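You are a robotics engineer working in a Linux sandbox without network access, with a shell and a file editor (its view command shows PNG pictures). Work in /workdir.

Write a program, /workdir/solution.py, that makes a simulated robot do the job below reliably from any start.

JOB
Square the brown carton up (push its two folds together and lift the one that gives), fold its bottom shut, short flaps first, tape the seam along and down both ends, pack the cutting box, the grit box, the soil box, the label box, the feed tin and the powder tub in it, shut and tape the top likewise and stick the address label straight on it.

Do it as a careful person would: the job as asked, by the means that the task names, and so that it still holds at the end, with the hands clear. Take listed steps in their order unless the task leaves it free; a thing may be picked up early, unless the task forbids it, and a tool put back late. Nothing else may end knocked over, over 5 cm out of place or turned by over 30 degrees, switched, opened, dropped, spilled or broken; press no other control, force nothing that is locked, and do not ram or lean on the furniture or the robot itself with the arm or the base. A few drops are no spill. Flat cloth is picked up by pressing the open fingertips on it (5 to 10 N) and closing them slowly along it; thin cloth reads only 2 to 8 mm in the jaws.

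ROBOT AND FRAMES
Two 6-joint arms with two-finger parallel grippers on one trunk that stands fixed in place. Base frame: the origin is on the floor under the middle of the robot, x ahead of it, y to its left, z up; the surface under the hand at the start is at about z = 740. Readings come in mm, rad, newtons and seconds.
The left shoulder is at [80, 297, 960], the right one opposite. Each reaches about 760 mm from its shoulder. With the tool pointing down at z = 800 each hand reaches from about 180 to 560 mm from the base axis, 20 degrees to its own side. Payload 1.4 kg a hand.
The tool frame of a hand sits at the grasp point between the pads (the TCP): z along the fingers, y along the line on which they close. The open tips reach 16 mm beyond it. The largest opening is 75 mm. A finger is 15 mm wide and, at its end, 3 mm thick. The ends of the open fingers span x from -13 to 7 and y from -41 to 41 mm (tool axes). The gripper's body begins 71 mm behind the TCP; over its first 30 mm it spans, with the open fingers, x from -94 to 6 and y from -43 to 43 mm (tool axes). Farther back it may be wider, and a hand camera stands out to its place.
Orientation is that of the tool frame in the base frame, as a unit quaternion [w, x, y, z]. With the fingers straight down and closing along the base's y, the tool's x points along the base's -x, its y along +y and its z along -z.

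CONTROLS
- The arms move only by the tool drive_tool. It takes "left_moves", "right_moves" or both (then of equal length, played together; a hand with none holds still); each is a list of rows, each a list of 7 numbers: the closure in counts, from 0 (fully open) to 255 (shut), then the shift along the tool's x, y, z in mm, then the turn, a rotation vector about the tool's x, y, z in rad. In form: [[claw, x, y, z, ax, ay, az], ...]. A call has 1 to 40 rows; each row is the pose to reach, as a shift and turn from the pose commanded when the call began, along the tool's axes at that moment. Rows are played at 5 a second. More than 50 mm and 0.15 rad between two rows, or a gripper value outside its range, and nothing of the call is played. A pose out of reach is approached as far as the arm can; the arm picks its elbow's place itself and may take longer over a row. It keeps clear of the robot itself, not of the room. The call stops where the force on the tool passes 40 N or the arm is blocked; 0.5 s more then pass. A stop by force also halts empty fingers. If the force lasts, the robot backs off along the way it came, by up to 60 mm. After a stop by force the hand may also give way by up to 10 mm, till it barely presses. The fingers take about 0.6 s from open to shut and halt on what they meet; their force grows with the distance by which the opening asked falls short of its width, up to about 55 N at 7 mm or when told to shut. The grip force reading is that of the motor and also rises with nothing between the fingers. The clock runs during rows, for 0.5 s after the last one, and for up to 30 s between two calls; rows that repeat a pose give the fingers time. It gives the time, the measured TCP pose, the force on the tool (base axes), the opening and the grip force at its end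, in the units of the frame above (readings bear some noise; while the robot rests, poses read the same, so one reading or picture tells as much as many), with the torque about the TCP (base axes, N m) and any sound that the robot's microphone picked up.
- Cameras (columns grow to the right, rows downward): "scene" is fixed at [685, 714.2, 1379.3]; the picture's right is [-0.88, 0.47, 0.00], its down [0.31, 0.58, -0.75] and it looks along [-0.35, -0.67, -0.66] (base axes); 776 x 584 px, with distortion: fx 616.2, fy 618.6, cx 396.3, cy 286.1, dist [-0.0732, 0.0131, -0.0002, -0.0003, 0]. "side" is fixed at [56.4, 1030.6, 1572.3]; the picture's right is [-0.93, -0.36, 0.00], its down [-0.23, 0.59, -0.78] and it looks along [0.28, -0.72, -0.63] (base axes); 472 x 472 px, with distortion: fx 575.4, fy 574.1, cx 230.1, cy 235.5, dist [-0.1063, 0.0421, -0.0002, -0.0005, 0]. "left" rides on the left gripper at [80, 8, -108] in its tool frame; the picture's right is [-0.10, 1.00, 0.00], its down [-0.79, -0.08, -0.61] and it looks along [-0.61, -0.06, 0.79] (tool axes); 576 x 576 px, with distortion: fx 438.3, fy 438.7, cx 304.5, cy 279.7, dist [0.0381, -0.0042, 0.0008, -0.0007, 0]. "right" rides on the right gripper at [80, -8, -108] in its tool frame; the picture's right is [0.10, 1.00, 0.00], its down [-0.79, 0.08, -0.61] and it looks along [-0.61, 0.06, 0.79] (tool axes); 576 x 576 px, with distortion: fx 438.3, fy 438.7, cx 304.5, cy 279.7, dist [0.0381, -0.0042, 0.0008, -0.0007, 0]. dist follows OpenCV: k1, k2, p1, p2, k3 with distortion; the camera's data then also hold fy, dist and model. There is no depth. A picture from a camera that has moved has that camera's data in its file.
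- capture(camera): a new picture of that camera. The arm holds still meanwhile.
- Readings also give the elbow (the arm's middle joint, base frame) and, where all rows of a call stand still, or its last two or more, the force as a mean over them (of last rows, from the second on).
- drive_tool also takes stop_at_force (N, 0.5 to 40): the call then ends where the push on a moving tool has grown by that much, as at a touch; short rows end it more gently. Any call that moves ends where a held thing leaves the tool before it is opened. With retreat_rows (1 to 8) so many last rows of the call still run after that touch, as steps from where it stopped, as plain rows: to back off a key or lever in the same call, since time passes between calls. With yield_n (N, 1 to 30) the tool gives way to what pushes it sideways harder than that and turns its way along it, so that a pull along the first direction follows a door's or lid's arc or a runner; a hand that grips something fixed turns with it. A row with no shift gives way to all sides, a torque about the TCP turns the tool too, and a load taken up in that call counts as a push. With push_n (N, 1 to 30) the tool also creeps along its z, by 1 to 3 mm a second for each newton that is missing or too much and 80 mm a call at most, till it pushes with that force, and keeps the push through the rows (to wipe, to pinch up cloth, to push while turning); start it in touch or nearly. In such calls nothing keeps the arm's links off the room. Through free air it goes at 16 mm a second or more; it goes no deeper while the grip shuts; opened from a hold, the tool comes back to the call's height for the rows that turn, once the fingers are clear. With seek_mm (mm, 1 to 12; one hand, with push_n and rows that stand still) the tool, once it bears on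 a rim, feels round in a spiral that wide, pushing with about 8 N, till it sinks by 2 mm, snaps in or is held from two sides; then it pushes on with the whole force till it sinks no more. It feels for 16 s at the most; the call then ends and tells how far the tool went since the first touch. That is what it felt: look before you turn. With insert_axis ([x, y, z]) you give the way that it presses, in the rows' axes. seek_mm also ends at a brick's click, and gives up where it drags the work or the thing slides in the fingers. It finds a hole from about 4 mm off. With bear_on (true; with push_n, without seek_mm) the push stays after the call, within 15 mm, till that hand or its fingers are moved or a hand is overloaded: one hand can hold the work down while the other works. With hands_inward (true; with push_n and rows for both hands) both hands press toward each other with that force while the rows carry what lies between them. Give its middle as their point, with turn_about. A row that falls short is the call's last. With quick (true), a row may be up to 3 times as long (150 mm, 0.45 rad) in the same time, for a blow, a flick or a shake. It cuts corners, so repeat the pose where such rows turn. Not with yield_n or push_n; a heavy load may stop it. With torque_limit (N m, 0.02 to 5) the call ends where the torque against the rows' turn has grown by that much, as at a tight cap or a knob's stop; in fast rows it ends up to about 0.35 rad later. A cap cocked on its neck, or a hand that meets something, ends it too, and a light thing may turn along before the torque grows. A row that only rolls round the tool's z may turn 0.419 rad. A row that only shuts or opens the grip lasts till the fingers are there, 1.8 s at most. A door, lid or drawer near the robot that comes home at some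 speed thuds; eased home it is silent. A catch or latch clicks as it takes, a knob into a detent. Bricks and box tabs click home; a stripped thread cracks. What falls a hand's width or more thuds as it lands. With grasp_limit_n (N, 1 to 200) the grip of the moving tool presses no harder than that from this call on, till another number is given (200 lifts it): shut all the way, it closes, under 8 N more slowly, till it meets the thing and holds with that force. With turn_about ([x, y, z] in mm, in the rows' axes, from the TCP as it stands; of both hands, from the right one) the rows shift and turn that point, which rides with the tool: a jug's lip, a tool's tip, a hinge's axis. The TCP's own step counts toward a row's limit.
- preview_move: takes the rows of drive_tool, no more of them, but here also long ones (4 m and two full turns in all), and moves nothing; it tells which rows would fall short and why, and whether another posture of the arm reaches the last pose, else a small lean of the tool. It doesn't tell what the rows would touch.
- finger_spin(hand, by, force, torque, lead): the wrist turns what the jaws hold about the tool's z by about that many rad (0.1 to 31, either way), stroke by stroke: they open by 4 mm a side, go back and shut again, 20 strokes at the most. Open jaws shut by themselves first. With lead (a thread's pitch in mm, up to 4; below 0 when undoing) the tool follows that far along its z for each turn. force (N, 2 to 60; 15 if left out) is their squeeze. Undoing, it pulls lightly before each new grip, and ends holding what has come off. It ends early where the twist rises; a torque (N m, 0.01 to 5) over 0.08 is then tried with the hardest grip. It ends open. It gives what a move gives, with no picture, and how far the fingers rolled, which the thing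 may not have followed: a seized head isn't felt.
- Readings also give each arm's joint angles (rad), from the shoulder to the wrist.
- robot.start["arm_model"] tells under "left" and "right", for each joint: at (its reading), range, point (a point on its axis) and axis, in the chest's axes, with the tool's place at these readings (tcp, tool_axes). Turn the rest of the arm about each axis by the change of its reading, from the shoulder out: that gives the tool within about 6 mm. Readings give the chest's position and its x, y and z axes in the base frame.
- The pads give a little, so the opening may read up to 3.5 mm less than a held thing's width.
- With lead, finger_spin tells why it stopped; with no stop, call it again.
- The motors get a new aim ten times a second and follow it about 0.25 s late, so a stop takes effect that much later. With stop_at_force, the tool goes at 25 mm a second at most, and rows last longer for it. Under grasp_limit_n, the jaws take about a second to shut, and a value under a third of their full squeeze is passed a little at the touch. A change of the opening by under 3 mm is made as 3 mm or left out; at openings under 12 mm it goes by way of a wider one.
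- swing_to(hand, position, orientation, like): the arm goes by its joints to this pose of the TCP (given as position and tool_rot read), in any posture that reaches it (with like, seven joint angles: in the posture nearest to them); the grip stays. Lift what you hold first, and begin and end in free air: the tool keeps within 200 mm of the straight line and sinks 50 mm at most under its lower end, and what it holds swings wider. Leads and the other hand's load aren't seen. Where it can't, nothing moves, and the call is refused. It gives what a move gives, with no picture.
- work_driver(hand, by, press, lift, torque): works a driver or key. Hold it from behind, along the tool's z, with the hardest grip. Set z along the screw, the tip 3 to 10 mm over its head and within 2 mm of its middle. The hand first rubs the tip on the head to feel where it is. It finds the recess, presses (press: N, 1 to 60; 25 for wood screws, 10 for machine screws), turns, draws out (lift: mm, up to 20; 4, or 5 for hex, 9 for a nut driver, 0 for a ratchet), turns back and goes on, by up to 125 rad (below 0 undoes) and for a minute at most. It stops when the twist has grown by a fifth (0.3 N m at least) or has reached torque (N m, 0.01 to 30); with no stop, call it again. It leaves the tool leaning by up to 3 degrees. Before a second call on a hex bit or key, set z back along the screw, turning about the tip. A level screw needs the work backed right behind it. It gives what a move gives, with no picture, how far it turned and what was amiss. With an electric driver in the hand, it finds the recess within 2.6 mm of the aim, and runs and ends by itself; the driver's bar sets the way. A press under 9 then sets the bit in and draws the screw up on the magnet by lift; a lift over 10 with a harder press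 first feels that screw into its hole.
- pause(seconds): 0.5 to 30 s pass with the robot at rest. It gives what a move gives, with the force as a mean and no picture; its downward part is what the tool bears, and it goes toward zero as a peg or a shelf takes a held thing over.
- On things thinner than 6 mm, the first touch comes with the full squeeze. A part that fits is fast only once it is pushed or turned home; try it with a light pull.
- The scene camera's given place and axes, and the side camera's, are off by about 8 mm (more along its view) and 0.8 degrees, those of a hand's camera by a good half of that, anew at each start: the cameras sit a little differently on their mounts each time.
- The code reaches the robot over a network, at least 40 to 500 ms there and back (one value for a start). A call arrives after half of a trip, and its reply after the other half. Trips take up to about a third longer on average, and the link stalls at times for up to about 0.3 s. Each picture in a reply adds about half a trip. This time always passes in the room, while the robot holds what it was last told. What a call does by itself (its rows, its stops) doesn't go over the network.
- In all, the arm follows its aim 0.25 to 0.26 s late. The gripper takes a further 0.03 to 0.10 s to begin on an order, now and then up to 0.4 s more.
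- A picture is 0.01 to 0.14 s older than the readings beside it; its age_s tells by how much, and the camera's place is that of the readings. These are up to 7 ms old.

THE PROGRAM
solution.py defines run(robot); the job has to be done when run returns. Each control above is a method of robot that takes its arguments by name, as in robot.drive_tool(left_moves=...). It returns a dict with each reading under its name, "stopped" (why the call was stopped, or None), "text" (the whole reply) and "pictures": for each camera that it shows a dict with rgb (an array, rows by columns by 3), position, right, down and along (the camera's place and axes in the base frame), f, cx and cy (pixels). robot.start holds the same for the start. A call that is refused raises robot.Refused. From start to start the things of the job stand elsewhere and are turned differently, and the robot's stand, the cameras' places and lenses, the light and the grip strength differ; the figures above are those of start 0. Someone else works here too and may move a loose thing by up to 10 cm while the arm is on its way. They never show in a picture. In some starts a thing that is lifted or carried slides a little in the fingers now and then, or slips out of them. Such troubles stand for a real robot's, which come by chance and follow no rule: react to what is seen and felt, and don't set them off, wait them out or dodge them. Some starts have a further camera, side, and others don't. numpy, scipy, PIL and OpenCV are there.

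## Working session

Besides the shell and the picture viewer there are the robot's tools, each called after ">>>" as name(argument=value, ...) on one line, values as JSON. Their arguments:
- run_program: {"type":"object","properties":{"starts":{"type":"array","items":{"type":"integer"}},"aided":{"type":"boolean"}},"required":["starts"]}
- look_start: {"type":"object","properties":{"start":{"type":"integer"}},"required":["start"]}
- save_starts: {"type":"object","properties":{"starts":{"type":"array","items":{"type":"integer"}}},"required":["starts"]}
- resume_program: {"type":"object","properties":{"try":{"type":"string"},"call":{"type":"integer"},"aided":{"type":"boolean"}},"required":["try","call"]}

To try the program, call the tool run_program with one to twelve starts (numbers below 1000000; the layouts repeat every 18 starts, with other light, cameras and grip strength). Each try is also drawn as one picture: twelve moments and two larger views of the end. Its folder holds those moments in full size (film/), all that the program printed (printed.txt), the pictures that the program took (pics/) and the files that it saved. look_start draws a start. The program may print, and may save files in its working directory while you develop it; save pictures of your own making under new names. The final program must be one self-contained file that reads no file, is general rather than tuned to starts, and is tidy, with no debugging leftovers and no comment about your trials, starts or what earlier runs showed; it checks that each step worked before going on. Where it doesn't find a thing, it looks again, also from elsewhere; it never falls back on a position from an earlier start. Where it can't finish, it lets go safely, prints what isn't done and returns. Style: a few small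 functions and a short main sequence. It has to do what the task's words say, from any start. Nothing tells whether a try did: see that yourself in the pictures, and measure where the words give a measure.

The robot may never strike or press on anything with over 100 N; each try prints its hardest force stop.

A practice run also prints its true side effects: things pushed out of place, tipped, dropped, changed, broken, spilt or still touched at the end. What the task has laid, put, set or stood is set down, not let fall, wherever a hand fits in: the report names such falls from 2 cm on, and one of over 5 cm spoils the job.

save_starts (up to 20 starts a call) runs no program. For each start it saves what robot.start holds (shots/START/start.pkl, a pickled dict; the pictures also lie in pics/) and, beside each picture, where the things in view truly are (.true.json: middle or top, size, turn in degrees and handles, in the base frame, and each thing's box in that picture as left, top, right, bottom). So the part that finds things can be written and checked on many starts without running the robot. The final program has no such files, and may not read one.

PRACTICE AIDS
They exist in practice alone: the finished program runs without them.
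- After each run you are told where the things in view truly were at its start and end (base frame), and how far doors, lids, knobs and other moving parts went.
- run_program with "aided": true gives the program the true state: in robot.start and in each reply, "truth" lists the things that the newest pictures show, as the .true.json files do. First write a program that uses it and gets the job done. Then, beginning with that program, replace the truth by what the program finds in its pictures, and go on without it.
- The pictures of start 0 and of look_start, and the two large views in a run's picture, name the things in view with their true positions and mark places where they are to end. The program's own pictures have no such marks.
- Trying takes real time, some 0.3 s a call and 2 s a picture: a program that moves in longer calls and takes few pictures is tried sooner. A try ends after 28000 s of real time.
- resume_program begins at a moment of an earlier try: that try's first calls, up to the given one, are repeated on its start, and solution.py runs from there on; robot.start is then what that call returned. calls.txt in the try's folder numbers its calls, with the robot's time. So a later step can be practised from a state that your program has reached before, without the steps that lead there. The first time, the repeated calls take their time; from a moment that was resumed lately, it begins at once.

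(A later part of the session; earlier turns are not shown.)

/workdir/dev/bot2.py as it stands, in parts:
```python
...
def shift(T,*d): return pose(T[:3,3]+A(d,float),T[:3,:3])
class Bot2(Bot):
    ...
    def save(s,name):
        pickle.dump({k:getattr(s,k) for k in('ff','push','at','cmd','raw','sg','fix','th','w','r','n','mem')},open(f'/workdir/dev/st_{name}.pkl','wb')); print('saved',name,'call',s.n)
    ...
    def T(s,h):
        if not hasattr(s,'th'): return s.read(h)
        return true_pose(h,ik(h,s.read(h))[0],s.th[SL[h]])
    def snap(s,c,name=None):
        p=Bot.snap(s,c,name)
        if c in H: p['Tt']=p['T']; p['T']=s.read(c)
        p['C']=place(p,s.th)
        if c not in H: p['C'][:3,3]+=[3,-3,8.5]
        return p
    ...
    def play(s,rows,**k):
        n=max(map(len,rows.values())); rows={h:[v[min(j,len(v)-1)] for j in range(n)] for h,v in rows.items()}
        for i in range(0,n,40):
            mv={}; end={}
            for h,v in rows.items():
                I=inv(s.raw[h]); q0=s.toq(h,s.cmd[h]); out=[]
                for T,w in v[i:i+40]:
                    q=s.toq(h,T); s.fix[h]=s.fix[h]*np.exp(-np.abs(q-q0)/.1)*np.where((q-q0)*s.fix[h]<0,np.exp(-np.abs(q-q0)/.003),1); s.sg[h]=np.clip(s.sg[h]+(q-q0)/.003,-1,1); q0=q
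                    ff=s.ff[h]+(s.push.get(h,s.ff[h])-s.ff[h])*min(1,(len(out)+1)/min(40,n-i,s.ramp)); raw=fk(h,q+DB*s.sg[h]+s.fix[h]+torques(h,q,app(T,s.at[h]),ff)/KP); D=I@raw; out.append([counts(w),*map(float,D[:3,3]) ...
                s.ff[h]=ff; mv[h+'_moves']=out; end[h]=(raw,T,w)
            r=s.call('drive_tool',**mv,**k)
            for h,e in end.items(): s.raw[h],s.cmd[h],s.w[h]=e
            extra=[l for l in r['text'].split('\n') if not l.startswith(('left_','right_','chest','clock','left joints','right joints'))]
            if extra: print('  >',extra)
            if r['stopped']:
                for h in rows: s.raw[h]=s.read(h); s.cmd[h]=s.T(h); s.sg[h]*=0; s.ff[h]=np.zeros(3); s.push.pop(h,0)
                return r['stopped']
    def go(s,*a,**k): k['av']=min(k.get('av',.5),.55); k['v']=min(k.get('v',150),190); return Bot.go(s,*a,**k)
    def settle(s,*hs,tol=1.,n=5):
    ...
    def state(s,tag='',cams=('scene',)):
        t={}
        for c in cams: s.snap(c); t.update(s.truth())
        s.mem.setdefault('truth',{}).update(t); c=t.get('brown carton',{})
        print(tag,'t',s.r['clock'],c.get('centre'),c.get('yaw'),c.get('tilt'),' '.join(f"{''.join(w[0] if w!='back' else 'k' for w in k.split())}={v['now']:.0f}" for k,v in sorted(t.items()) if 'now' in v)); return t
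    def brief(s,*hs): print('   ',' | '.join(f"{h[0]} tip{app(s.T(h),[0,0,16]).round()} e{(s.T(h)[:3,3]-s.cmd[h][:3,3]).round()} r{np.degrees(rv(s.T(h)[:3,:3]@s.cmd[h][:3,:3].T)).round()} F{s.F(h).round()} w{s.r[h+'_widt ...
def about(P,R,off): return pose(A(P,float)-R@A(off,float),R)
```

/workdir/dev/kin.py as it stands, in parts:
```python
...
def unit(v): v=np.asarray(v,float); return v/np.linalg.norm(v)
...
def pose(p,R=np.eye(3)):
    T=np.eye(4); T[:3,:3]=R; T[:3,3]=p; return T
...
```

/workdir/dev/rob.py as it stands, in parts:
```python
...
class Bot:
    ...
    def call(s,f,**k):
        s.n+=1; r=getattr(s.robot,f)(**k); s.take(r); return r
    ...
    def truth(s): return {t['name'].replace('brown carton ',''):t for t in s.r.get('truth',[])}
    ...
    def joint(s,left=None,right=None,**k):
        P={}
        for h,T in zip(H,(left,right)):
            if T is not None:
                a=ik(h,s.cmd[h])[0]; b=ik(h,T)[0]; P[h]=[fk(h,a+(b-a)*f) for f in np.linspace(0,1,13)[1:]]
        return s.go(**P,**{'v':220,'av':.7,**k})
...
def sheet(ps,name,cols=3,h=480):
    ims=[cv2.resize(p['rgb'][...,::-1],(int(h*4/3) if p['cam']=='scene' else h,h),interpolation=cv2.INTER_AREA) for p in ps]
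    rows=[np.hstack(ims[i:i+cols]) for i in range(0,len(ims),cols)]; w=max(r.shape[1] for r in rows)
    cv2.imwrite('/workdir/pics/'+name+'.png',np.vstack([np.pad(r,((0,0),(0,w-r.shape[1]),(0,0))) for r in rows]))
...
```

>>> resume_program(try="014_start0", call=23, aided=true)

```text
start 0: the program ran to its end; ended at 66 s after 40 calls; force stops 0; side effects: none; picture: runs/016_start0/film.png
truly, at the start (base frame, mm): brown carton middle [429.0, 21.0, 742.0], turned -90.0 degrees; cutting box middle [272.0, 385.0, 760.0], turned 95.0 degrees; brown carton inside top [384.0, 21.0, 828.0], turned -90.0 degrees; grit box middle [316.0, 240.0, 759.0], turned 174.0 degrees; soil box middle [412.0, 363.0, 760.0], turned -18.0 degrees; label box middle [443.0, 209.0, 752.0], turned 26.0 degrees; feed tin middle [526.0, 367.0, 759.0], turned 14.0 degrees; powder tub middle [561.0, 184.0, 760.0], turned 93.0 degrees; address label middle [611.0, -191.0, 815.0], turned -98.0 degrees; brown carton front bottom flap middle [335.0, 22.0, 742.0], turned to 0.0 degrees (shut 90.0, open 0.0); brown carton left bottom flap middle [339.0, 57.0, 749.0], turned to 0.0 degrees (shut 90.0, open 0.0); brown carton back bottom flap middle [334.0, -148.0, 752.0], turned to 0.0 degrees (shut 90.0, open 0.0); brown carton left wall middle [429.0, 56.0, 749.0], turned to 2.0 degrees (shut 90.0, open 0.0); brown carton back wall middle [428.0, -149.0, 752.0], turned to 178.0 degrees (shut 90.0, open 0.0); brown carton left top flap middle [519.0, 56.0, 749.0], turned to 0.0 degrees (shut 90.0, open 0.0); brown carton front top flap middle [523.0, 21.0, 742.0], turned to 0.0 degrees (shut 90.0, open 0.0)
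truly, at the end (base frame, mm): brown carton middle [394.0, 73.0, 755.0], turned -91.0 degrees; cutting box middle [272.0, 385.0, 760.0], turned 95.0 degrees; brown carton inside top [349.0, 64.0, 841.0], turned -91.0 degrees; grit box middle [316.0, 240.0, 759.0], turned 174.0 degrees; soil box middle [412.0, 363.0, 760.0], turned -18.0 degrees; label box middle [447.0, 210.0, 752.0], turned 27.0 degrees; feed tin middle [526.0, 367.0, 759.0], turned 14.0 degrees; powder tub middle [561.0, 184.0, 760.0], turned 93.0 degrees; address label middle [611.0, -191.0, 815.0], turned -98.0 degrees; brown carton left wall middle [394.0, 107.0, 771.0], turned to 6.2 degrees (shut 90.0, open 0.0); brown carton back wall middle [392.0, -98.0, 759.0], turned to 173.8 degrees (shut 90.0, open 0.0); brown carton left top flap middle [484.0, 106.0, 771.0], turned to 0.1 degrees (shut 90.0, open 0.0); brown carton left bottom flap middle [304.0, 108.0, 771.0], turned to 0.1 degrees (shut 90.0, open 0.0); brown carton back bottom flap middle [298.0, -97.0, 759.0], turned to 0.0 degrees (shut 90.0, open 0.0); brown carton back top flap middle [486.0, -99.0, 759.0], turned to 0.0 degrees (shut 90.0, open 0.0); brown carton front top flap middle [487.0, 72.0, 755.0], turned to -0.2 degrees (shut 90.0, open 0.0)
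truly, parts that move: brown carton front bottom flap turns from 90 (shut) to 0 (open) degrees: 0 at the start, -0.1 to 0 on the way, -0.1 at the end; brown carton left bottom flap turns from 90 (shut) to 0 (open) degrees: 0 at the start, 0 to 0.1 on the way, 0.1 at the end; brown carton back bottom flap turns from 90 (shut) to 0 (open) degrees: 0 at the start, 0 to 0 on the way, 0 at the end; brown carton left wall turns from 90 (shut) to 0 (open) degrees: 2 at the start, 2 to 47.4 on the way, 6.2 at the end; brown carton back wall turns from 90 (shut) to 0 (open) degrees: 178 at the start, 132.6 to 178 on the way, 173.8 at the end; brown carton left top flap turns from 90 (shut) to 0 (open) degrees: 0 at the start, 0 to 0.1 on the way, 0.1 at the end; brown carton front top flap turns from 90 (shut) to 0 (open) degrees: 0 at the start, -0.2 to 0 on the way, -0.2 at the end; brown carton right top flap turns from 90 (shut) to 0 (open) degrees: -0 at the start, -0 to -0 on the way, 0 at the end
```

```bash
cd /workdir/dev; cat log.txt; rm log.txt
```

```text
 t 28.9 [398.0, 20.0, 742.0] -91.0 0 ktf=0 kw=168 lbf=0 ltf=0 lw=12 rbf=-0 rtf=-0
18 t 30.8 [393.0, 20.0, 742.0] -94.0 0 ktf=0 kw=167 lbf=0 ltf=0 lw=13 rbf=-0 rtf=-0
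    l tip[401. 137. 744.] e[ 2. -2.  1.] r[-0. -0. -0.] F[-2. 17.  4.] w0 | r tip[ 381. -270.  783.] e[-11.  -2. -12.] r[-3.  2.  2.] F[  1. -15.   1.] w0
25 t 32.3 [393.0, 20.0, 742.0] -94.0 0 ktf=0 kw=160 lbf=0 ltf=0 lw=20 rbf=-0 rtf=-0
    l tip[401. 139. 744.] e[ 2. -1.  0.] r[ 0. -0.  0.] F[-1. 13.  3.] w0 | r tip[ 380. -266.  800.] e[-13.  -5. -13.] r[-4.  3.  1.] F[ -3. -10.  -1.] w0
35 t 34.1 [394.0, 19.0, 742.0] -93.0 0 kw=151 lbf=0 ltf=0 lw=29 rbf=-0 rtf=-0 rw=29
    l tip[401. 140. 744.] e[ 2. -0.  1.] r[ 0. -0.  0.] F[-1.  9.  5.] w0 | r tip[ 386. -255.  825.] e[ -7. -10. -14.] r[-4.  2.  1.] F[ -0. -10.   2.] w0
45 t 35.9 [394.0, 19.0, 742.0] -93.0 0 kw=141 lbf=0 ltf=0 lw=39 rbf=-0 rtf=-0 rw=39
    l tip[401. 140. 743.] e[2. 0. 0.] r[ 0. -0.  0.] F[-1.  6.  4.] w0 | r tip[ 392. -240.  849.] e[ -1. -14. -12.] r[-4.  1. -0.] F[-2. -8.  2.] w0
52 t 37.5 [394.0, 19.0, 742.0] -93.0 0 kw=134 lbf=0 ltf=0 lw=46 rbf=-0 rtf=-0 rw=46
    l tip[401. 141. 743.] e[2. 1. 0.] r[1. 0. 0.] F[0. 7. 4.] w0 | r tip[ 395. -226.  865.] e[  1. -14. -10.] r[-5.  0. -1.] F[-1. -7.  3.] w0
saved b call 34
left off t 41.9 [394.0, 73.0, 755.0] -91.0 6 kbf=0 ktf=0 kw=174 lbf=0 ltf=0 lw=6 rbf=0
    l tip[398. 243. 891.] e[-1.  3. -2.] r[0. 0. 0.] F[-1.  0. -2.] w0 | r tip[ 393. -204.  873.] e[-1.  6. -2.] r[-0.  0.  1.] F[-2. -0.  0.] w0
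60 t 43.5 [394.0, 73.0, 755.0] -91.0 6 kbf=0 ktf=0 kw=174 lbf=0 ltf=0 lw=6 rbf=0
    l tip[398. 243. 891.] e[-1.  3. -2.] r[0. 0. 0.] F[ 0. -0. -2.] w0 | r tip[ 389. -187.  876.] e[ -5.   4. -12.] r[-1.  1.  1.] F[ 0. -0. -1.] w0
70 t 45.3 [394.0, 73.0, 755.0] -91.0 6 kbf=0 ktf=0 kw=174 lbf=0 ltf=0 lw=6 rbf=0
    l tip[398. 243. 891.] e[-1.  3. -2.] r[0. 0. 0.] F[-0.  0. -2.] w0 | r tip[ 387. -167.  879.] e[ -7.  -3. -21.] r[-3.  2.  1.] F[ 1. -0. -0.] w0
80 t 47.0 [394.0, 73.0, 755.0] -91.0 6 kbf=0 ktf=0 kw=174 lbf=0 ltf=0 lw=6 rbf=0
    l tip[398. 243. 891.] e[-1.  3. -2.] r[0. 0. 0.] F[ 0. -1. -1.] w0 | r tip[ 389. -144.  882.] e[ -6.  -9. -25.] r[-5.  2. -0.] F[ 3. -0.  0.] w0
90 t 48.8 [394.0, 73.0, 755.0] -91.0 6 kbf=0 ktf=0 kw=174 lbf=0 ltf=0 lw=6 rbf=0
    l tip[398. 243. 891.] e[-1.  3. -2.] r[0. 0. 0.] F[ 0. -2. -1.] w0 | r tip[ 383. -120.  875.] e[-12. -14. -34.] r[-7.  4. -1.] F[0. 0. 2.] w0
100 t 50.5 [394.0, 73.0, 755.0] -91.0 6 kbf=0 ktf=0 kw=174 lbf=0 ltf=0 lw=6 rbf=0
    l tip[398. 243. 892.] e[-1.  3. -2.] r[0. 0. 0.] F[ 0. -1. -2.] w0 | r tip[384. -96. 869.] e[-12. -18. -37.] r[-8.  4. -1.] F[-1. -0.  0.] w0
110 t 52.3 [394.0, 73.0, 755.0] -91.0 6 kbf=0 ktf=0 kw=174 fbf=-0 ltf=0 lw=6 rbf=0
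    l tip[398. 243. 892.] e[-1.  3. -1.] r[0. 0. 0.] F[-1. -0. -1.] w0 | r tip[387. -72. 856.] e[-10. -24. -42.] r[-9.  5. -2.] F[ 3. -0.  1.] w0
100 t 54.0 [394.0, 73.0, 755.0] -91.0 6 kbf=0 ktf=0 kw=174 lbf=0 ltf=0 lw=6 rbf=0
    l tip[398. 243. 892.] e[-1.  3. -1.] r[0. 0. 0.] F[-1. -1. -1.] w0 | r tip[397. -79. 903.] e[ 0. -4. -4.] r[-1.  0. -0.] F[ 2.  1. -1.] w0
90 t 55.8 [394.0, 73.0, 755.0] -91.0 6 kbf=0 ktf=0 kw=174 lbf=0 ltf=0 lw=6 rbf=0
    l tip[398. 243. 892.] e[-1.  3. -1.] r[0. 0. 0.] F[ 0. -0. -2.] w0 | r tip[ 396. -105.  909.] e[-0. -0. -1.] r[ 0.  0. -0.] F[ 1. -1. -2.] w0
80 t 57.5 [394.0, 73.0, 755.0] -91.0 6 kbf=0 ktf=0 kw=174 lbf=0 ltf=0 lw=6 rbf=0
    l tip[399. 243. 892.] e[-0.  3. -1.] r[ 0. -0.  0.] F[-1.  0. -2.] w0 | r tip[ 394. -134.  907.] e[-2.  1. -0.] r[-0.  0. -0.] F[ 0.  1. -2.] w0
free t 59.3 [394.0, 73.0, 755.0] -91.0 6 kbf=0 ktf=0 kw=174 lbf=0 ltf=0 lw=6 rbf=0
    l tip[399. 243. 892.] e[-0.  3. -1.] r[ 0. -0.  0.] F[ 0.  0. -1.] w0 | r tip[ 395. -174.  936.] e[-0.  0. -2.] r[-0.  0. -0.] F[-2.  1. -2.] w0
free t 65.0 [394.0, 73.0, 755.0] -91.0 6 kbf=0 ktf=0 kw=174 lbf=0 ltf=0 lw=6 rbf=0
saved c call 60
```

View /workdir/pics/a.png

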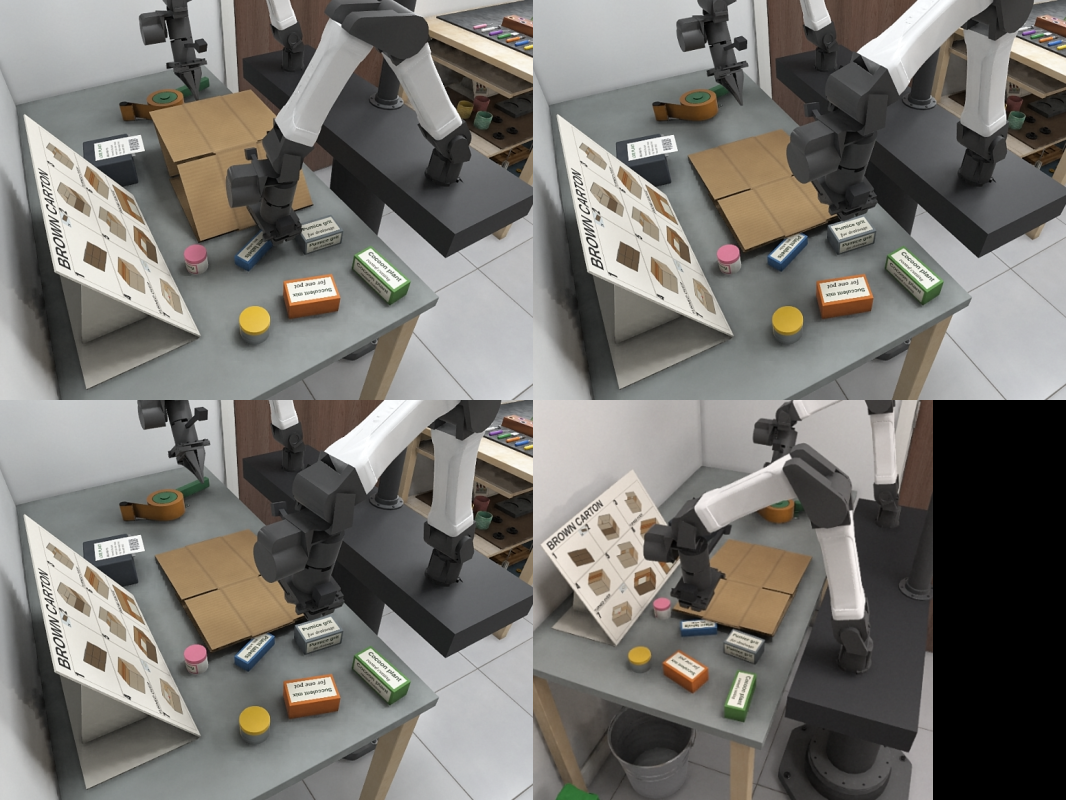

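```bash
cd /workdir/dev; cat > exp.py <<'E'
from bot2 import *
Z=A([0,0,1.])
def run(robot):
    b=Bot2(robot); o=[6,0,16]; ol=[-1,-3,16]
    R1=Rx(-30)@DOWN; RR=Rz(-90)@DOWN; R2=Rx(8)@RR
    b.joint(left=about([400,155,830],R1,ol),right=about([420,-280,830],R2,o),wl=0,wr=0); 
    b.go(left=about([400,148,755],R1,ol),right=about([420,-277,755],R2,o),v=80)
    b.go(left=about([400,148,744],R1,ol),right=about([420,-277,749],R2,o),v=80); b.settle(tol=1.5,n=3); b.brief()
    b.push={'left':A([0,0,-1.])}; b.go(left=about([400,141,744],R1,ol),right=about([420,-269,749],R2,o),v=30)
    b.push={'left':A([0,-6,-1.]),'right':A([0,6,0.])}; b.ramp=5; b.go(left=b.cmd['left'],right=b.cmd['right'],hold=5)
    b.go(left=about([350,125,744],R1,ol),right=about([380,-285,749],R2,o),v=40); t=b.state('moved'); b.brief()
    c=b.truth()['brown carton']; u=Rz(c['yaw'])[:,0]; pa=A(c['centre'])-120*u; pc=pa+410*u; pa[2]=744; pc[2]=749
    b.push={'left':A([0,0,0.]),'right':np.zeros(3)}; b.go(left=b.cmd['left'],right=b.cmd['right'],hold=3)
    b.go(left=about(pa-6*u+2*Z,R1,ol),right=about(pc+6*u,R2,o),v=40,hold=2); b.settle(tol=.7)
    b.push={'left':A([0,0,-2.])}
    b.go(left=about(pa,R1,ol),right=about(pc,R2,o),v=20)
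    print('edges',app(b.T('left'),ol),app(b.T('right'),o))
    b.push={'left':5*u+[0,0,-3],'right':-5*u}; b.go(left=b.cmd['left'],right=b.cmd['right'],hold=3)
    print('edges',app(b.T('left'),ol),app(b.T('right'),o))
    for dz,F in [(0,15),(0,25),(10,25),(25,22)]:
        d=unit((app(b.T('left'),ol)-app(b.T('right'),o))*[1.5,1,1])
        b.push={'left':-F*d*[1,1,0]+[0,0,-2],'right':F*d}; b.ramp=6
        b.go(left=about(pa,R1,ol),right=about(pc+[0,0,dz],R2,o),hold=5); t=b.state(f'{dz} {F}'); b.brief()
    if t['left wall']['now']<6: return
    def e(th): return np.cos(np.radians(th))*u+np.sin(np.radians(th))*Z
    b.ramp=40
    for th in (15,25,35,45,60,75,90,100,110):
        a=pa+u*130*(1-np.cos(np.radians(min(th,90)))); C=a+240*u+170*e(th); F=8*unit(a-C)-max(4,12-th*.3)*e(th)
        b.push={'left':-F*[1,1,0]-2*Z,'right':F}
        b.go(left=about(a,Rx(-max(30,th-58))@DOWN,ol),right=about(C,Rx(8+th*.3)@RR,o),v=40,hold=1); b.state(th); b.brief()
        if th==90: b.save('b')
    b.save('c')
    for th in (100,90,80,70,60,50):
        C=a+240*u+170*e(th); F=2*unit(a-C)
        b.push={'left':-F*[1,1,0]-2*Z,'right':F}
        b.go(left=b.cmd['left'],right=about(C,Rx(8+th*.3)@RR,o),v=40,hold=1); b.state(th); b.brief()
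    b.push={'left':0*Z,'right':0*Z}; b.go(right=shift(b.cmd['right'],0,-40,30),v=60); b.state('free'); b.brief()
    b.call('pause',seconds=5); b.state('free')
    sheet([b.log[i] for i in (5,11,13,-1)],'a',2,400)
E
rm -f log.txt
```

```text
(no output)
```

>>> run_program(starts=[0], aided=true)

```text
start 0: the program ran to its end; ended at 69 s after 63 calls; force stops 3, the hardest at 40 N; side effects: pk carton is still touched; picture: runs/017_start0/film.png
truly, at the start (base frame, mm): brown carton middle [429.0, 21.0, 742.0], turned -90.0 degrees; cutting box middle [272.0, 385.0, 760.0], turned 95.0 degrees; brown carton inside top [384.0, 21.0, 828.0], turned -90.0 degrees; grit box middle [316.0, 240.0, 759.0], turned 174.0 degrees; soil box middle [412.0, 363.0, 760.0], turned -18.0 degrees; label box middle [443.0, 209.0, 752.0], turned 26.0 degrees; feed tin middle [526.0, 367.0, 759.0], turned 14.0 degrees; powder tub middle [561.0, 184.0, 760.0], turned 93.0 degrees; address label middle [611.0, -191.0, 815.0], turned -98.0 degrees; brown carton front bottom flap middle [335.0, 22.0, 742.0], turned to 0.0 degrees (shut 90.0, open 0.0); brown carton left bottom flap middle [339.0, 57.0, 749.0], turned to 0.0 degrees (shut 90.0, open 0.0); brown carton back bottom flap middle [334.0, -148.0, 752.0], turned to 0.0 degrees (shut 90.0, open 0.0); brown carton left wall middle [429.0, 56.0, 749.0], turned to 2.0 degrees (shut 90.0, open 0.0); brown carton back wall middle [428.0, -149.0, 752.0], turned to 178.0 degrees (shut 90.0, open 0.0); brown carton left top flap middle [519.0, 56.0, 749.0], turned to 0.0 degrees (shut 90.0, open 0.0); brown carton front top flap middle [523.0, 21.0, 742.0], turned to 0.0 degrees (shut 90.0, open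 0.0)
truly, at the end (base frame, mm): brown carton middle [420.0, -98.0, 742.0], turned -92.0 degrees; cutting box middle [272.0, 385.0, 760.0], turned 95.0 degrees; brown carton inside top [375.0, -96.0, 828.0], turned -92.0 degrees; grit box middle [316.0, 240.0, 759.0], turned 174.0 degrees; soil box middle [412.0, 363.0, 760.0], turned -18.0 degrees; label box middle [444.0, 210.0, 752.0], turned 26.0 degrees; feed tin middle [526.0, 367.0, 759.0], turned 14.0 degrees; powder tub middle [561.0, 184.0, 760.0], turned 93.0 degrees; address label middle [611.0, -191.0, 815.0], turned -98.0 degrees; brown carton left wall middle [422.0, -42.0, 799.0], turned to 39.4 degrees (shut 90.0, open 0.0); brown carton left bottom flap middle [332.0, -39.0, 799.0], turned to 0.0 degrees (shut 90.0, open 0.0); brown carton left top flap middle [512.0, -46.0, 799.0], turned to 0.0 degrees (shut 90.0, open 0.0); green tape gun middle [395.0, -446.0, 769.0], turned 19.0 degrees; brown carton front bottom flap middle [326.0, -94.0, 742.0], turned to 0.0 degrees (shut 90.0, open 0.0); brown carton front top flap middle [514.0, -102.0, 742.0], turned to 0.1 degrees (shut 90.0, open 0.0); brown carton right wall middle [412.0, -285.0, 796.0], turned to 39.4 degrees (shut 90.0, open 0.0)
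truly, parts that move: brown carton front bottom flap turns from 90 (shut) to 0 (open) degrees: 0 at the start, 0 to 0.1 on the way, 0 at the end; brown carton left bottom flap turns from 90 (shut) to 0 (open) degrees: 0 at the start, 0 to 0 on the way, 0 at the end; brown carton back bottom flap turns from 90 (shut) to 0 (open) degrees: 0 at the start, 0 to 0 on the way, 0 at the end; brown carton left wall turns from 90 (shut) to 0 (open) degrees: 2 at the start, 2 to 108.6 on the way, 39.4 at the end; brown carton back wall turns from 90 (shut) to 0 (open) degrees: 178 at the start, 71.4 to 178 on the way, 140.6 at the end; brown carton left top flap turns from 90 (shut) to 0 (open) degrees: 0 at the start, 0 to 0 on the way, 0 at the end; brown carton front top flap turns from 90 (shut) to 0 (open) degrees: 0 at the start, 0 to 0.1 on the way, 0.1 at the end; brown carton back top flap turns from 90 (shut) to 0 (open) degrees: 0.2 at the start, 0.2 to 0.2 on the way, 0.2 at the end
```

```bash
cd /workdir/dev; cat log.txt; rm log.txt
```

```text
    l tip[401. 150. 743.] e[ 2. -1.  1.] r[-0. -0.  0.] F[1. 0. 4.] w0 | r tip[ 423. -283.  749.] e[ 2. -0.  1.] r[-0. -0. -0.] F[2. 0. 0.] w0
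moved t 15.6 [412.0, 14.0, 742.0] -89.0 0 kbf=0 kw=178 fbf=0 lbf=0 ltf=0 lw=2
    l tip[363. 128. 745.] e[13.  1.  2.] r[-0. -2.  1.] F[4. 7. 2.] w0 | r tip[ 379. -284.  748.] e[-1.  6.  0.] r[1. 0. 0.] F[ 2. -4. -0.] w0
edges [409.4 138.2 743.8] [ 417.2 -276.2  749. ]
edges [409.5 135.9 743.9] [ 415.3 -268.2  751.2]
0 15 t 29.2 [412.0, 23.0, 742.0] -90.0 0 kbf=0 kw=178 fbf=0 lbf=0 ltf=0 lw=2
    l tip[409. 136. 744.] e[-0. -1.  1.] r[-0.  0.  0.] F[ 0. 14.  5.] w0 | r tip[ 414. -271.  751.] e[-3. 10.  3.] r[2. 0. 1.] F[  2. -13.  -0.] w0
0 25 t 31.2 [411.0, 23.0, 742.0] -90.0 0 kbf=0 kw=178 fbf=0 lbf=0 ltf=0 lw=2
    l tip[409. 133. 745.] e[-0. -3.  2.] r[-1.  0.  0.] F[-2. 24.  5.] w0 | r tip[ 414. -269.  752.] e[-3. 12.  3.] r[3. 0. 1.] F[ -0. -24.   1.] w0
10 25 t 33.2 [411.0, 23.0, 742.0] -90.0 0 kbf=0 kw=175 fbf=0 lbf=0 ltf=0 lw=5
    l tip[409. 133. 745.] e[-0. -3.  2.] r[-1.  0.  0.] F[-1. 25.  4.] w0 | r tip[ 411. -269.  760.] e[-5. 12.  2.] r[3. 1. 1.] F[  0. -24.  -1.] w0
25 22 t 35.2 [411.0, 22.0, 742.0] -90.0 0 kbf=0 kw=168 fbf=0 lbf=0 ltf=0 lw=12 rtf=-0
    l tip[409. 134. 744.] e[ 0. -3.  2.] r[-0.  0.  0.] F[ 1. 22.  4.] w0 | r tip[ 414. -267.  779.] e[-3. 14.  6.] r[3. 1. 1.] F[ -1. -19.   1.] w0
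15 t 36.5 [410.0, 20.0, 742.0] -91.0 0 kbf=0 kw=166 fbf=0 lbf=0 ltf=0 lw=14 rtf=-0
    l tip[410. 133. 744.] e[1. 1. 1.] r[-0. -0.  0.] F[-3. 16.  2.] w0 | r tip[ 407. -270.  785.] e[-10.  11.  -2.] r[0. 2. 2.] F[ -1. -12.   0.] w0
25 t 38.3 [412.0, 14.0, 742.0] -91.0 0 kw=156 fbf=0 lbf=0 ltf=0 lw=24 rtf=-0 rw=24
    l tip[413. 128. 743.] e[4. 3. 1.] r[ 0. -1.  0.] F[ 4. 14.  4.] w0 | r tip[ 409. -267.  811.] e[-7. 11. -3.] r[1. 2. 2.] F[-1. -9.  1.] w0
35 t 40.1 [414.0, 6.0, 742.0] -92.0 0 kw=145 fbf=0 lbf=0 ltf=0 lw=35 rtf=-0 rw=35
    l tip[415. 120. 743.] e[6. 6. 1.] r[ 1. -1.  0.] F[-3. 14.  5.] w0 | r tip[ 407. -260.  838.] e[-9. 14. -2.] r[2. 2. 1.] F[-0. -6.  1.] w0
45 t 41.6 [416.0, -11.0, 742.0] -92.0 0 kw=135 fbf=0 lbf=0 ltf=0 lw=45 rtf=-0 rw=45
    l tip[419. 103. 743.] e[9. 5. 1.] r[ 1. -2.  0.] F[-2. 12.  3.] w0 | r tip[ 408. -258.  861.] e[-9. 11. -1.] r[2. 2. 1.] F[-0. -7.  2.] w0
60 t 43.4 [418.0, -42.0, 742.0] -93.0 0 kw=117 fbf=0 lbf=0 ltf=0 lw=63 rtf=-0 rw=63
    l tip[422.  74. 743.] e[11.  2.  1.] r[ 1. -2.  0.] F[-0.  9.  2.] w0 | r tip[ 411. -247.  891.] e[-6. 13.  2.] r[3. 1. 1.] F[ 1. -4.  4.] w0
75 t 45.1 [418.0, -73.0, 743.0] -93.0 0 kw=102 fbf=0 lbf=0 ltf=0 lw=78 rtf=-0 rw=78
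    l tip[422.  44. 743.] e[10.  4.  0.] r[ 1. -2.  1.] F[-2.  9.  4.] w0 | r tip[ 412. -238.  906.] e[-5. 13.  1.] r[3. 1. 1.] F[-2. -2.  3.] w0
  > ['stops so far: 1, the hardest at 40 N', 'stopped in row 3 (left hand): the force on the tool passed its limit at 40 N (the readings are from after the stop); the commanded pose is now the measured one']
90 t 46.4 [416.0, -85.0, 743.0] -92.0 1 kw=97 fbf=0 lbf=0 ltf=0 lw=83 rtf=-0 rw=83
    l tip[420.  34. 743.] e[0. 0. 0.] r[0. 0. 0.] F[0. 0. 0.] w0 | r tip[ 413. -235.  910.] e[0. 0. 0.] r[0. 0. 0.] F[-1. -1.  0.] w0
saved b call 43
  > ['stops so far: 2, the hardest at 40 N', 'stopped in row 5 (left hand): the force on the tool passed its limit at 40 N (the readings are from after the stop); the commanded pose is now the measured one']
100 t 48.1 [418.0, -89.0, 743.0] -92.0 1 kbf=0 kw=87 lbf=0 ltf=0 lw=93 rtf=-0 rw=93
    l tip[421.  30. 743.] e[0. 0. 0.] r[0. 0. 0.] F[ 0. -1.  1.] w0 | r tip[ 412. -209.  912.] e[0. 0. 0.] r[0. 0. 0.] F[-3. -0. -0.] w0
  > ['stops so far: 3, the hardest at 40 N', 'stopped in row 5 (left hand): the force on the tool passed its limit at 40 N (the readings are from after the stop); the commanded pose is now the measured one']
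110 t 50.0 [419.0, -98.0, 743.0] -93.0 1 kbf=0 kw=71 fbf=0 lbf=0 ltf=0 lw=109 rtf=-0
    l tip[424.  20. 743.] e[0. 0. 0.] r[0. 0. 0.] F[-0. -0. -1.] w0 | r tip[ 410. -179.  895.] e[0. 0. 0.] r[0. 0. 0.] F[-1. -0. -1.] w0
saved c call 47
  > ['stops so far: 3, the hardest at 40 N']
100 t 52.0 [420.0, -98.0, 743.0] -92.0 1 kbf=0 kw=84 fbf=0 lbf=0 ltf=0 lw=96 rtf=-0
    l tip[424.  20. 742.] e[-0. -0. -0.] r[ 0. -0. -0.] F[2. 2. 4.] w0 | r tip[ 417. -210.  911.] e[1. 1. 3.] r[ 0. -1.  0.] F[ 1. -1. -1.] w0
  > ['stops so far: 3, the hardest at 40 N']
90 t 53.7 [420.0, -98.0, 743.0] -92.0 0 kbf=0 kw=94 lbf=0 ltf=0 lw=86 rtf=-0 rw=86
    l tip[424.  20. 743.] e[-0. -0. -0.] r[ 0. -0.  0.] F[2. 2. 2.] w0 | r tip[ 417. -237.  915.] e[1. 4. 5.] r[ 0. -1.  0.] F[-2.  1. -1.] w0
  > ['stops so far: 3, the hardest at 40 N']
80 t 55.5 [420.0, -98.0, 742.0] -92.0 0 kbf=0 ktf=0 kw=141 lbf=0 ltf=0 lw=39 rw=39
    l tip[424.  20. 743.] e[-0. -0. -0.] r[ 0. -0.  0.] F[2. 2. 1.] w0 | r tip[ 417. -266.  915.] e[0. 4. 7.] r[ 1. -1.  0.] F[-4.  2.  1.] w0
  > ['stops so far: 3, the hardest at 40 N']
70 t 57.2 [420.0, -98.0, 742.0] -92.0 0 kbf=0 ktf=0 kw=141 lbf=0 ltf=0 lw=39 rw=39
    l tip[424.  20. 743.] e[-0. -0. -0.] r[ 0. -0.  0.] F[2. 1. 1.] w0 | r tip[ 417. -293.  908.] e[-1.  6.  7.] r[ 1. -1.  0.] F[-3.  2. -0.] w0
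  > ['stops so far: 3, the hardest at 40 N']
60 t 59.0 [420.0, -98.0, 742.0] -92.0 0 kbf=0 ktf=0 kw=141 lbf=0 ltf=0 lw=39 rw=39
    l tip[424.  20. 743.] e[-0. -0. -0.] r[ 0. -0.  0.] F[1. 1. 2.] w0 | r tip[ 417. -320.  897.] e[-1.  6.  8.] r[ 1. -1.  1.] F[-2.  2.  0.] w0
  > ['stops so far: 3, the hardest at 40 N']
50 t 60.7 [420.0, -98.0, 742.0] -92.0 0 kw=141 lbf=0 ltf=0 lw=39 rbf=-0 rtf=-0 rw=39
    l tip[424.  20. 742.] e[-0. -0. -0.] r[0. 0. 0.] F[-0.  1.  2.] w0 | r tip[ 419. -345.  881.] e[1. 6. 9.] r[ 1. -1.  1.] F[-3.  2.  0.] w0
  > ['stops so far: 3, the hardest at 40 N']
free t 62.5 [420.0, -98.0, 742.0] -92.0 0 fbf=0 ftf=0 lbf=0 ltf=0 lw=39 rw=39
    l tip[424.  20. 742.] e[-0. -0. -0.] r[0. 0. 0.] F[-0.  2.  4.] w0 | r tip[ 420. -391.  909.] e[ 1. -0.  7.] r[ 0. -1.  0.] F[-4.  2. -1.] w0
free t 68.5 [420.0, -98.0, 742.0] -92.0 0 fbf=0 ftf=0 lbf=0 ltf=0 lw=39 rw=39
```

View /workdir/pics/a.png

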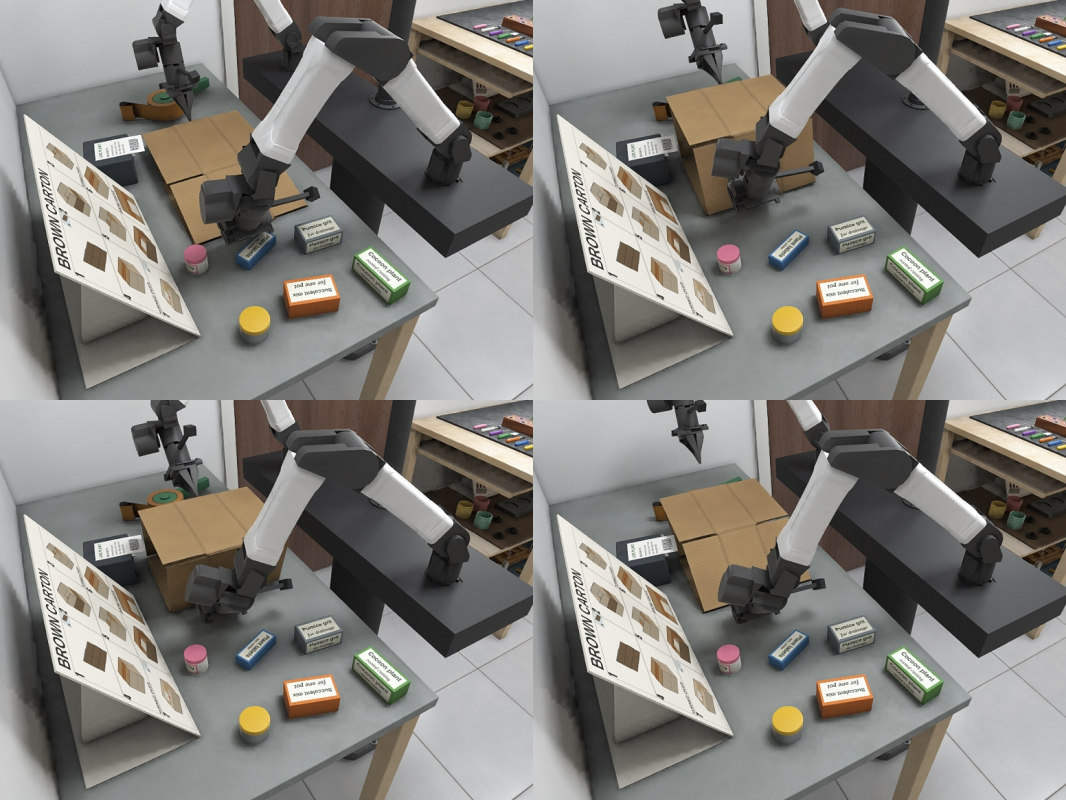

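```bash
cd /workdir/dev; sed -n 36,48p ../runs/017_start0/calls.txt | cut -c1-200; cat > exp.py <<'E'
from bot2 import *
Z=A([0,0,1.])
def run(robot):
    b=Bot2(robot,state='b'); o=[6,0,16]; ol=[-1,-3,16]; RR=Rz(-90)@DOWN
    t=b.state(); c=t['brown carton']; u=Rz(c['yaw'])[:,0]; a=A(c['centre'])-120*u; a[2]=744
    def e(th): return np.cos(np.radians(th))*u+np.sin(np.radians(th))*Z
    b.snap('left'); b.snap('side'); b.snap('right')
    print(np.degrees(b.q('left')))
    L=b.cmd['left']
    for i in range(1,9):
        b.push={'left':1.5*i*u-2*Z,'right':-5*Z-.5*i*u}; b.go(left=shift(L,*(u*i*2)),right=b.cmd['right'],hold=1); b.brief()
    b.state(); b.snap('left')
    sheet([b.log[i] for i in (1,2,3,-1)],'a',2,576)
E
rm -f log.txt
```

```text
36 41.6 s drive_tool
37 41.7 s capture
38 43.4 s drive_tool
39 43.5 s capture
40 45.1 s drive_tool
41 45.2 s capture
42 46.4 s drive_tool
43 46.5 s capture
44 48.1 s drive_tool
45 48.3 s capture
46 50.0 s drive_tool
47 50.1 s capture
48 52.0 s drive_tool
```

>>> resume_program(try="017_start0", call=43, aided=true)

```text
start 0: the program ran to its end; ended at 56 s after 14 calls; force stops 1, the hardest at 40 N; side effects: pk carton right is still touched; pk carton back is still touched; pk carton left is still touched; pk carton left top is still touched; picture: runs/018_start0/film.png
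truly, at the start (base frame, mm): brown carton middle [429.0, 21.0, 742.0], turned -90.0 degrees; cutting box middle [272.0, 385.0, 760.0], turned 95.0 degrees; brown carton inside top [384.0, 21.0, 828.0], turned -90.0 degrees; grit box middle [316.0, 240.0, 759.0], turned 174.0 degrees; soil box middle [412.0, 363.0, 760.0], turned -18.0 degrees; label box middle [443.0, 209.0, 752.0], turned 26.0 degrees; feed tin middle [526.0, 367.0, 759.0], turned 14.0 degrees; powder tub middle [561.0, 184.0, 760.0], turned 93.0 degrees; address label middle [611.0, -191.0, 815.0], turned -98.0 degrees; brown carton front bottom flap middle [335.0, 22.0, 742.0], turned to 0.0 degrees (shut 90.0, open 0.0); brown carton left bottom flap middle [339.0, 57.0, 749.0], turned to 0.0 degrees (shut 90.0, open 0.0); brown carton back bottom flap middle [334.0, -148.0, 752.0], turned to 0.0 degrees (shut 90.0, open 0.0); brown carton left wall middle [429.0, 56.0, 749.0], turned to 2.0 degrees (shut 90.0, open 0.0); brown carton back wall middle [428.0, -149.0, 752.0], turned to 178.0 degrees (shut 90.0, open 0.0); brown carton left top flap middle [519.0, 56.0, 749.0], turned to 0.0 degrees (shut 90.0, open 0.0); brown carton front top flap middle [523.0, 21.0, 742.0], turned to 0.0 degrees (shut 90.0, open 0.0)
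truly, at the end (base frame, mm): brown carton middle [414.0, -136.0, 749.0], turned -93.0 degrees; cutting box middle [272.0, 385.0, 760.0], turned 95.0 degrees; grit box middle [316.0, 240.0, 759.0], turned 174.0 degrees; soil box middle [412.0, 363.0, 760.0], turned -18.0 degrees; label box middle [444.0, 210.0, 752.0], turned 26.0 degrees; feed tin middle [526.0, 367.0, 759.0], turned 14.0 degrees; powder tub middle [561.0, 184.0, 760.0], turned 93.0 degrees; address label middle [611.0, -191.0, 815.0], turned -98.0 degrees; brown carton left wall middle [421.0, 1.0, 842.0], turned to 104.2 degrees (shut 90.0, open 0.0); brown carton right wall middle [409.0, -242.0, 828.0], turned to 104.2 degrees (shut 90.0, open 0.0); brown carton left bottom flap middle [332.0, 5.0, 842.0], turned to 0.0 degrees (shut 90.0, open 0.0); brown carton left top flap middle [511.0, -5.0, 843.0], turned to 1.6 degrees (shut 90.0, open 0.0); brown carton right bottom flap middle [319.0, -238.0, 827.0], turned to -0.0 degrees (shut 90.0, open 0.0); brown carton right top flap middle [499.0, -247.0, 827.0], turned to -0.0 degrees (shut 90.0, open 0.0); brown carton back wall middle [416.0, -105.0, 920.0], turned to 75.8 degrees (shut 90.0, open 0.0); brown carton back bottom flap middle [322.0, -101.0, 920.0], turned to 0.0 degrees (shut 90.0, open 0.0)
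truly, parts that move: brown carton front bottom flap turns from 90 (shut) to 0 (open) degrees: 0 at the start, 0 to 0.1 on the way, 0 at the end; brown carton left bottom flap turns from 90 (shut) to 0 (open) degrees: 0 at the start, 0 to 0 on the way, 0 at the end; brown carton back bottom flap turns from 90 (shut) to 0 (open) degrees: 0 at the start, 0 to 0 on the way, 0 at the end; brown carton left wall turns from 90 (shut) to 0 (open) degrees: 2 at the start, 2 to 104.2 on the way, 104.2 at the end; brown carton back wall turns from 90 (shut) to 0 (open) degrees: 178 at the start, 75.8 to 178 on the way, 75.8 at the end; brown carton left top flap turns from 90 (shut) to 0 (open) degrees: 0 at the start, 0 to 1.6 on the way, 1.6 at the end; brown carton front top flap turns from 90 (shut) to 0 (open) degrees: 0 at the start, 0 to 0 on the way, 0 at the end; brown carton back top flap turns from 90 (shut) to 0 (open) degrees: 0.2 at the start, 0.2 to 0.2 on the way, 0.2 at the end
```

```bash
cd /workdir/dev; cat log.txt; rm log.txt
```

```text
 t 46.5 [416.0, -85.0, 743.0] -92.0 1 kw=97 fbf=0 lbf=0 ltf=0 lw=83 rtf=-0 rw=83
[-24.2  47.7  96.2  19.1 -25.2 -27.1]
  > ['stops so far: 1, the hardest at 40 N']
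    l tip[420.  34. 742.] e[-0.  1. -0.] r[0. 0. 0.] F[-4.  4.  2.] w0 | r tip[ 413. -236.  908.] e[-0. -0. -1.] r[-0. -0.  0.] F[-1. -2.  4.] w0
  > ['stops so far: 1, the hardest at 40 N']
    l tip[420.  33. 742.] e[-0.  3. -0.] r[0. 0. 0.] F[-1.  6.  4.] w0 | r tip[ 412. -236.  909.] e[-0. -0. -1.] r[-0. -0.  0.] F[ 1. -2.  4.] w0
  > ['stops so far: 1, the hardest at 40 N']
    l tip[419.  32. 743.] e[-0.  4.  0.] r[0. 0. 0.] F[-2.  8.  3.] w0 | r tip[ 412. -236.  909.] e[-0. -0. -1.] r[-0. -0.  0.] F[ 1. -3.  5.] w0
  > ['stops so far: 1, the hardest at 40 N']
    l tip[419.  22. 743.] e[-1. -4.  0.] r[-0. -0. -0.] F[-2.  6.  2.] w0 | r tip[ 413. -235.  910.] e[1. 1. 0.] r[ 0. -0.  0.] F[ 0. -2.  5.] w0
  > ['stops so far: 1, the hardest at 40 N']
    l tip[416.  13. 744.] e[ -3. -11.   2.] r[-1. -0. -1.] F[-2.  4. -0.] w0 | r tip[ 413. -234.  911.] e[0. 2. 1.] r[ 0. -0.  0.] F[-2. -1.  4.] w0
  > ['stops so far: 1, the hardest at 40 N']
    l tip[416.   1. 746.] e[ -3. -20.   3.] r[-3. -1. -1.] F[-5.  6.  1.] w0 | r tip[ 413. -233.  911.] e[0. 2. 1.] r[ 0. -0.  0.] F[-1. -1.  3.] w0
  > ['stops so far: 1, the hardest at 40 N']
    l tip[419. -10. 750.] e[ -0. -29.   7.] r[-5. -1. -2.] F[ 1.  4. -0.] w0 | r tip[ 412. -232.  910.] e[-1.  3. -0.] r[ 0. -0.  0.] F[ 0. -2.  3.] w0
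  > ['stops so far: 1, the hardest at 40 N']
    l tip[420. -18. 755.] e[  1. -35.  12.] r[-6. -1. -1.] F[-3.  4. -0.] w0 | r tip[ 412. -233.  909.] e[-1.  3. -0.] r[-0. -0.  1.] F[ 0. -1.  3.] w0
 t 55.4 [414.0, -136.0, 749.0] -93.0 4 kbf=0 kw=76 lbf=0 ltf=2 lw=104 rbf=-0 rtf=-0 rw=104
```

View /workdir/pics/a.png

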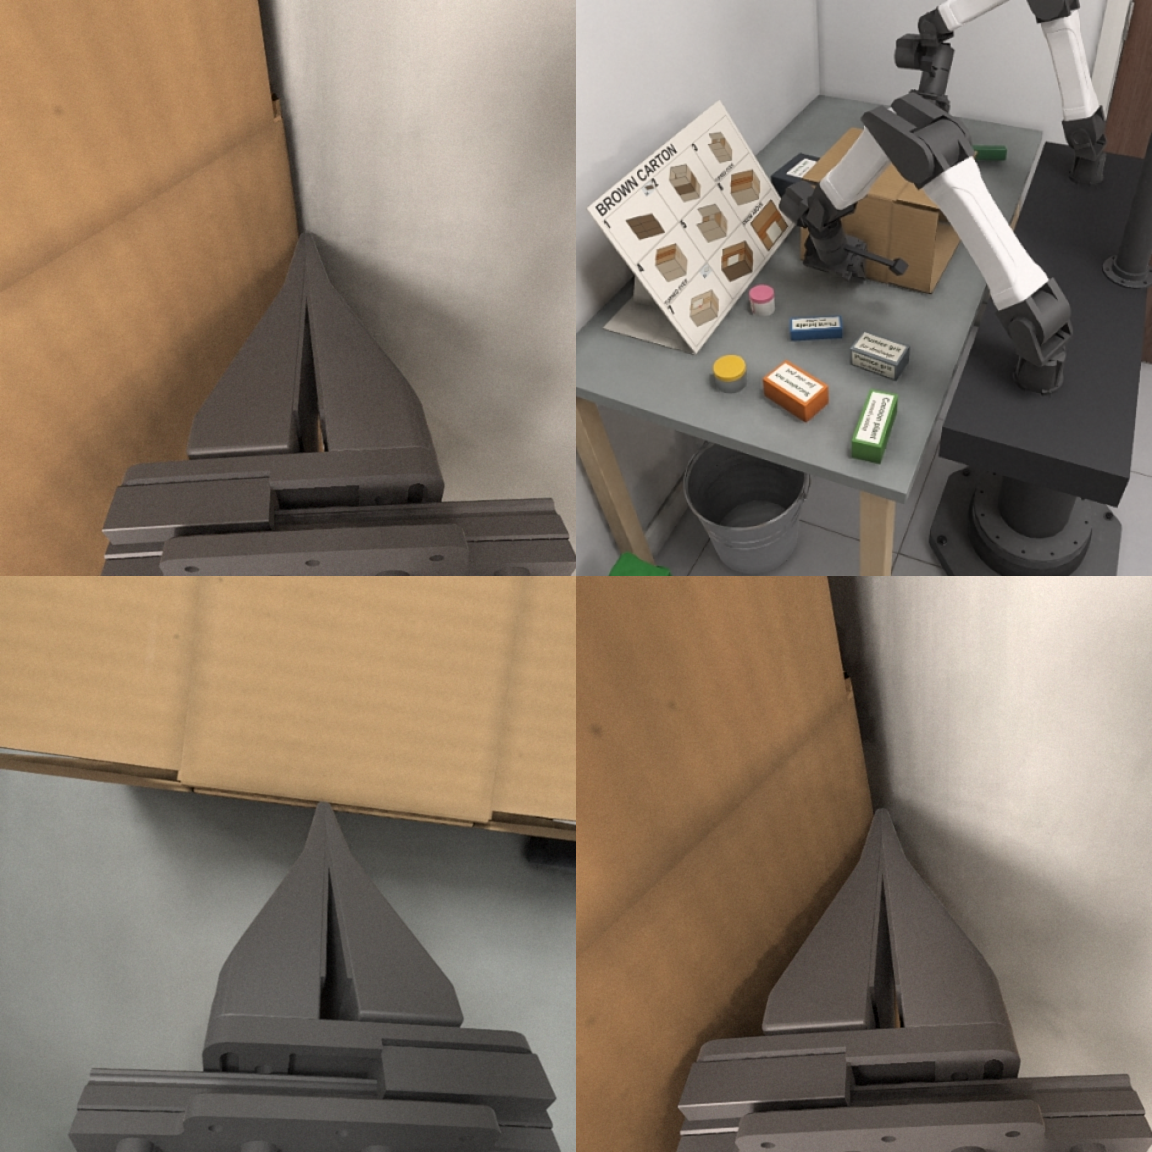

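```bash
cd /workdir/dev; sed -i "s/'chest','clock',/'chest','clock','stops so far',/" bot2.py; cat > exp.py <<'E'
from bot2 import *
Z=A([0,0,1.])
def run(robot):
    b=Bot2(robot,state='c'); o=[6,0,16]; ol=[-1,-3,16]; RR=Rz(-90)@DOWN
    t=b.state(); c=t['brown carton']; u=Rz(c['yaw'])[:,0]; a=A(c['centre'])-120*u; a[2]=743.5
    def e(th): return np.cos(np.radians(th))*u+np.sin(np.radians(th))*Z
    def arc(ths,F=5,hold=1):
        for th in ths:
            b.push={'right':-F*unit(e(th)+(Z if th>90 else 0))}
            b.go(right=about(a+240*u+170*e(th),Rx(35)@RR,o),v=50,hold=hold); t=b.state(th); b.brief('right')
    b.push={'right':-6*e(105)}; b.go(right=b.cmd['right'],hold=3)
    L=b.cmd['left']; b.go(left=[shift(L,0,30,15),shift(L,0,80,80),pose([400,250,950],DOWN)]); b.state('left off')
    arc([110,120,130,140,150]); b.save('d')
    arc([140,130,120,110,100,90,80,70],F=2)
    b.push={'right':0*Z}; b.go(right=shift(b.cmd['right'],0,0,10),v=10); b.go(right=shift(b.cmd['right'],0,-30,40),v=60); b.state('free'); b.brief()
    b.call('pause',seconds=20); b.state('free')
    sheet([b.log[i] for i in (1,6,-1)],'a',3,300)
E
rm -f log.txt
```

```text
(no output)
```

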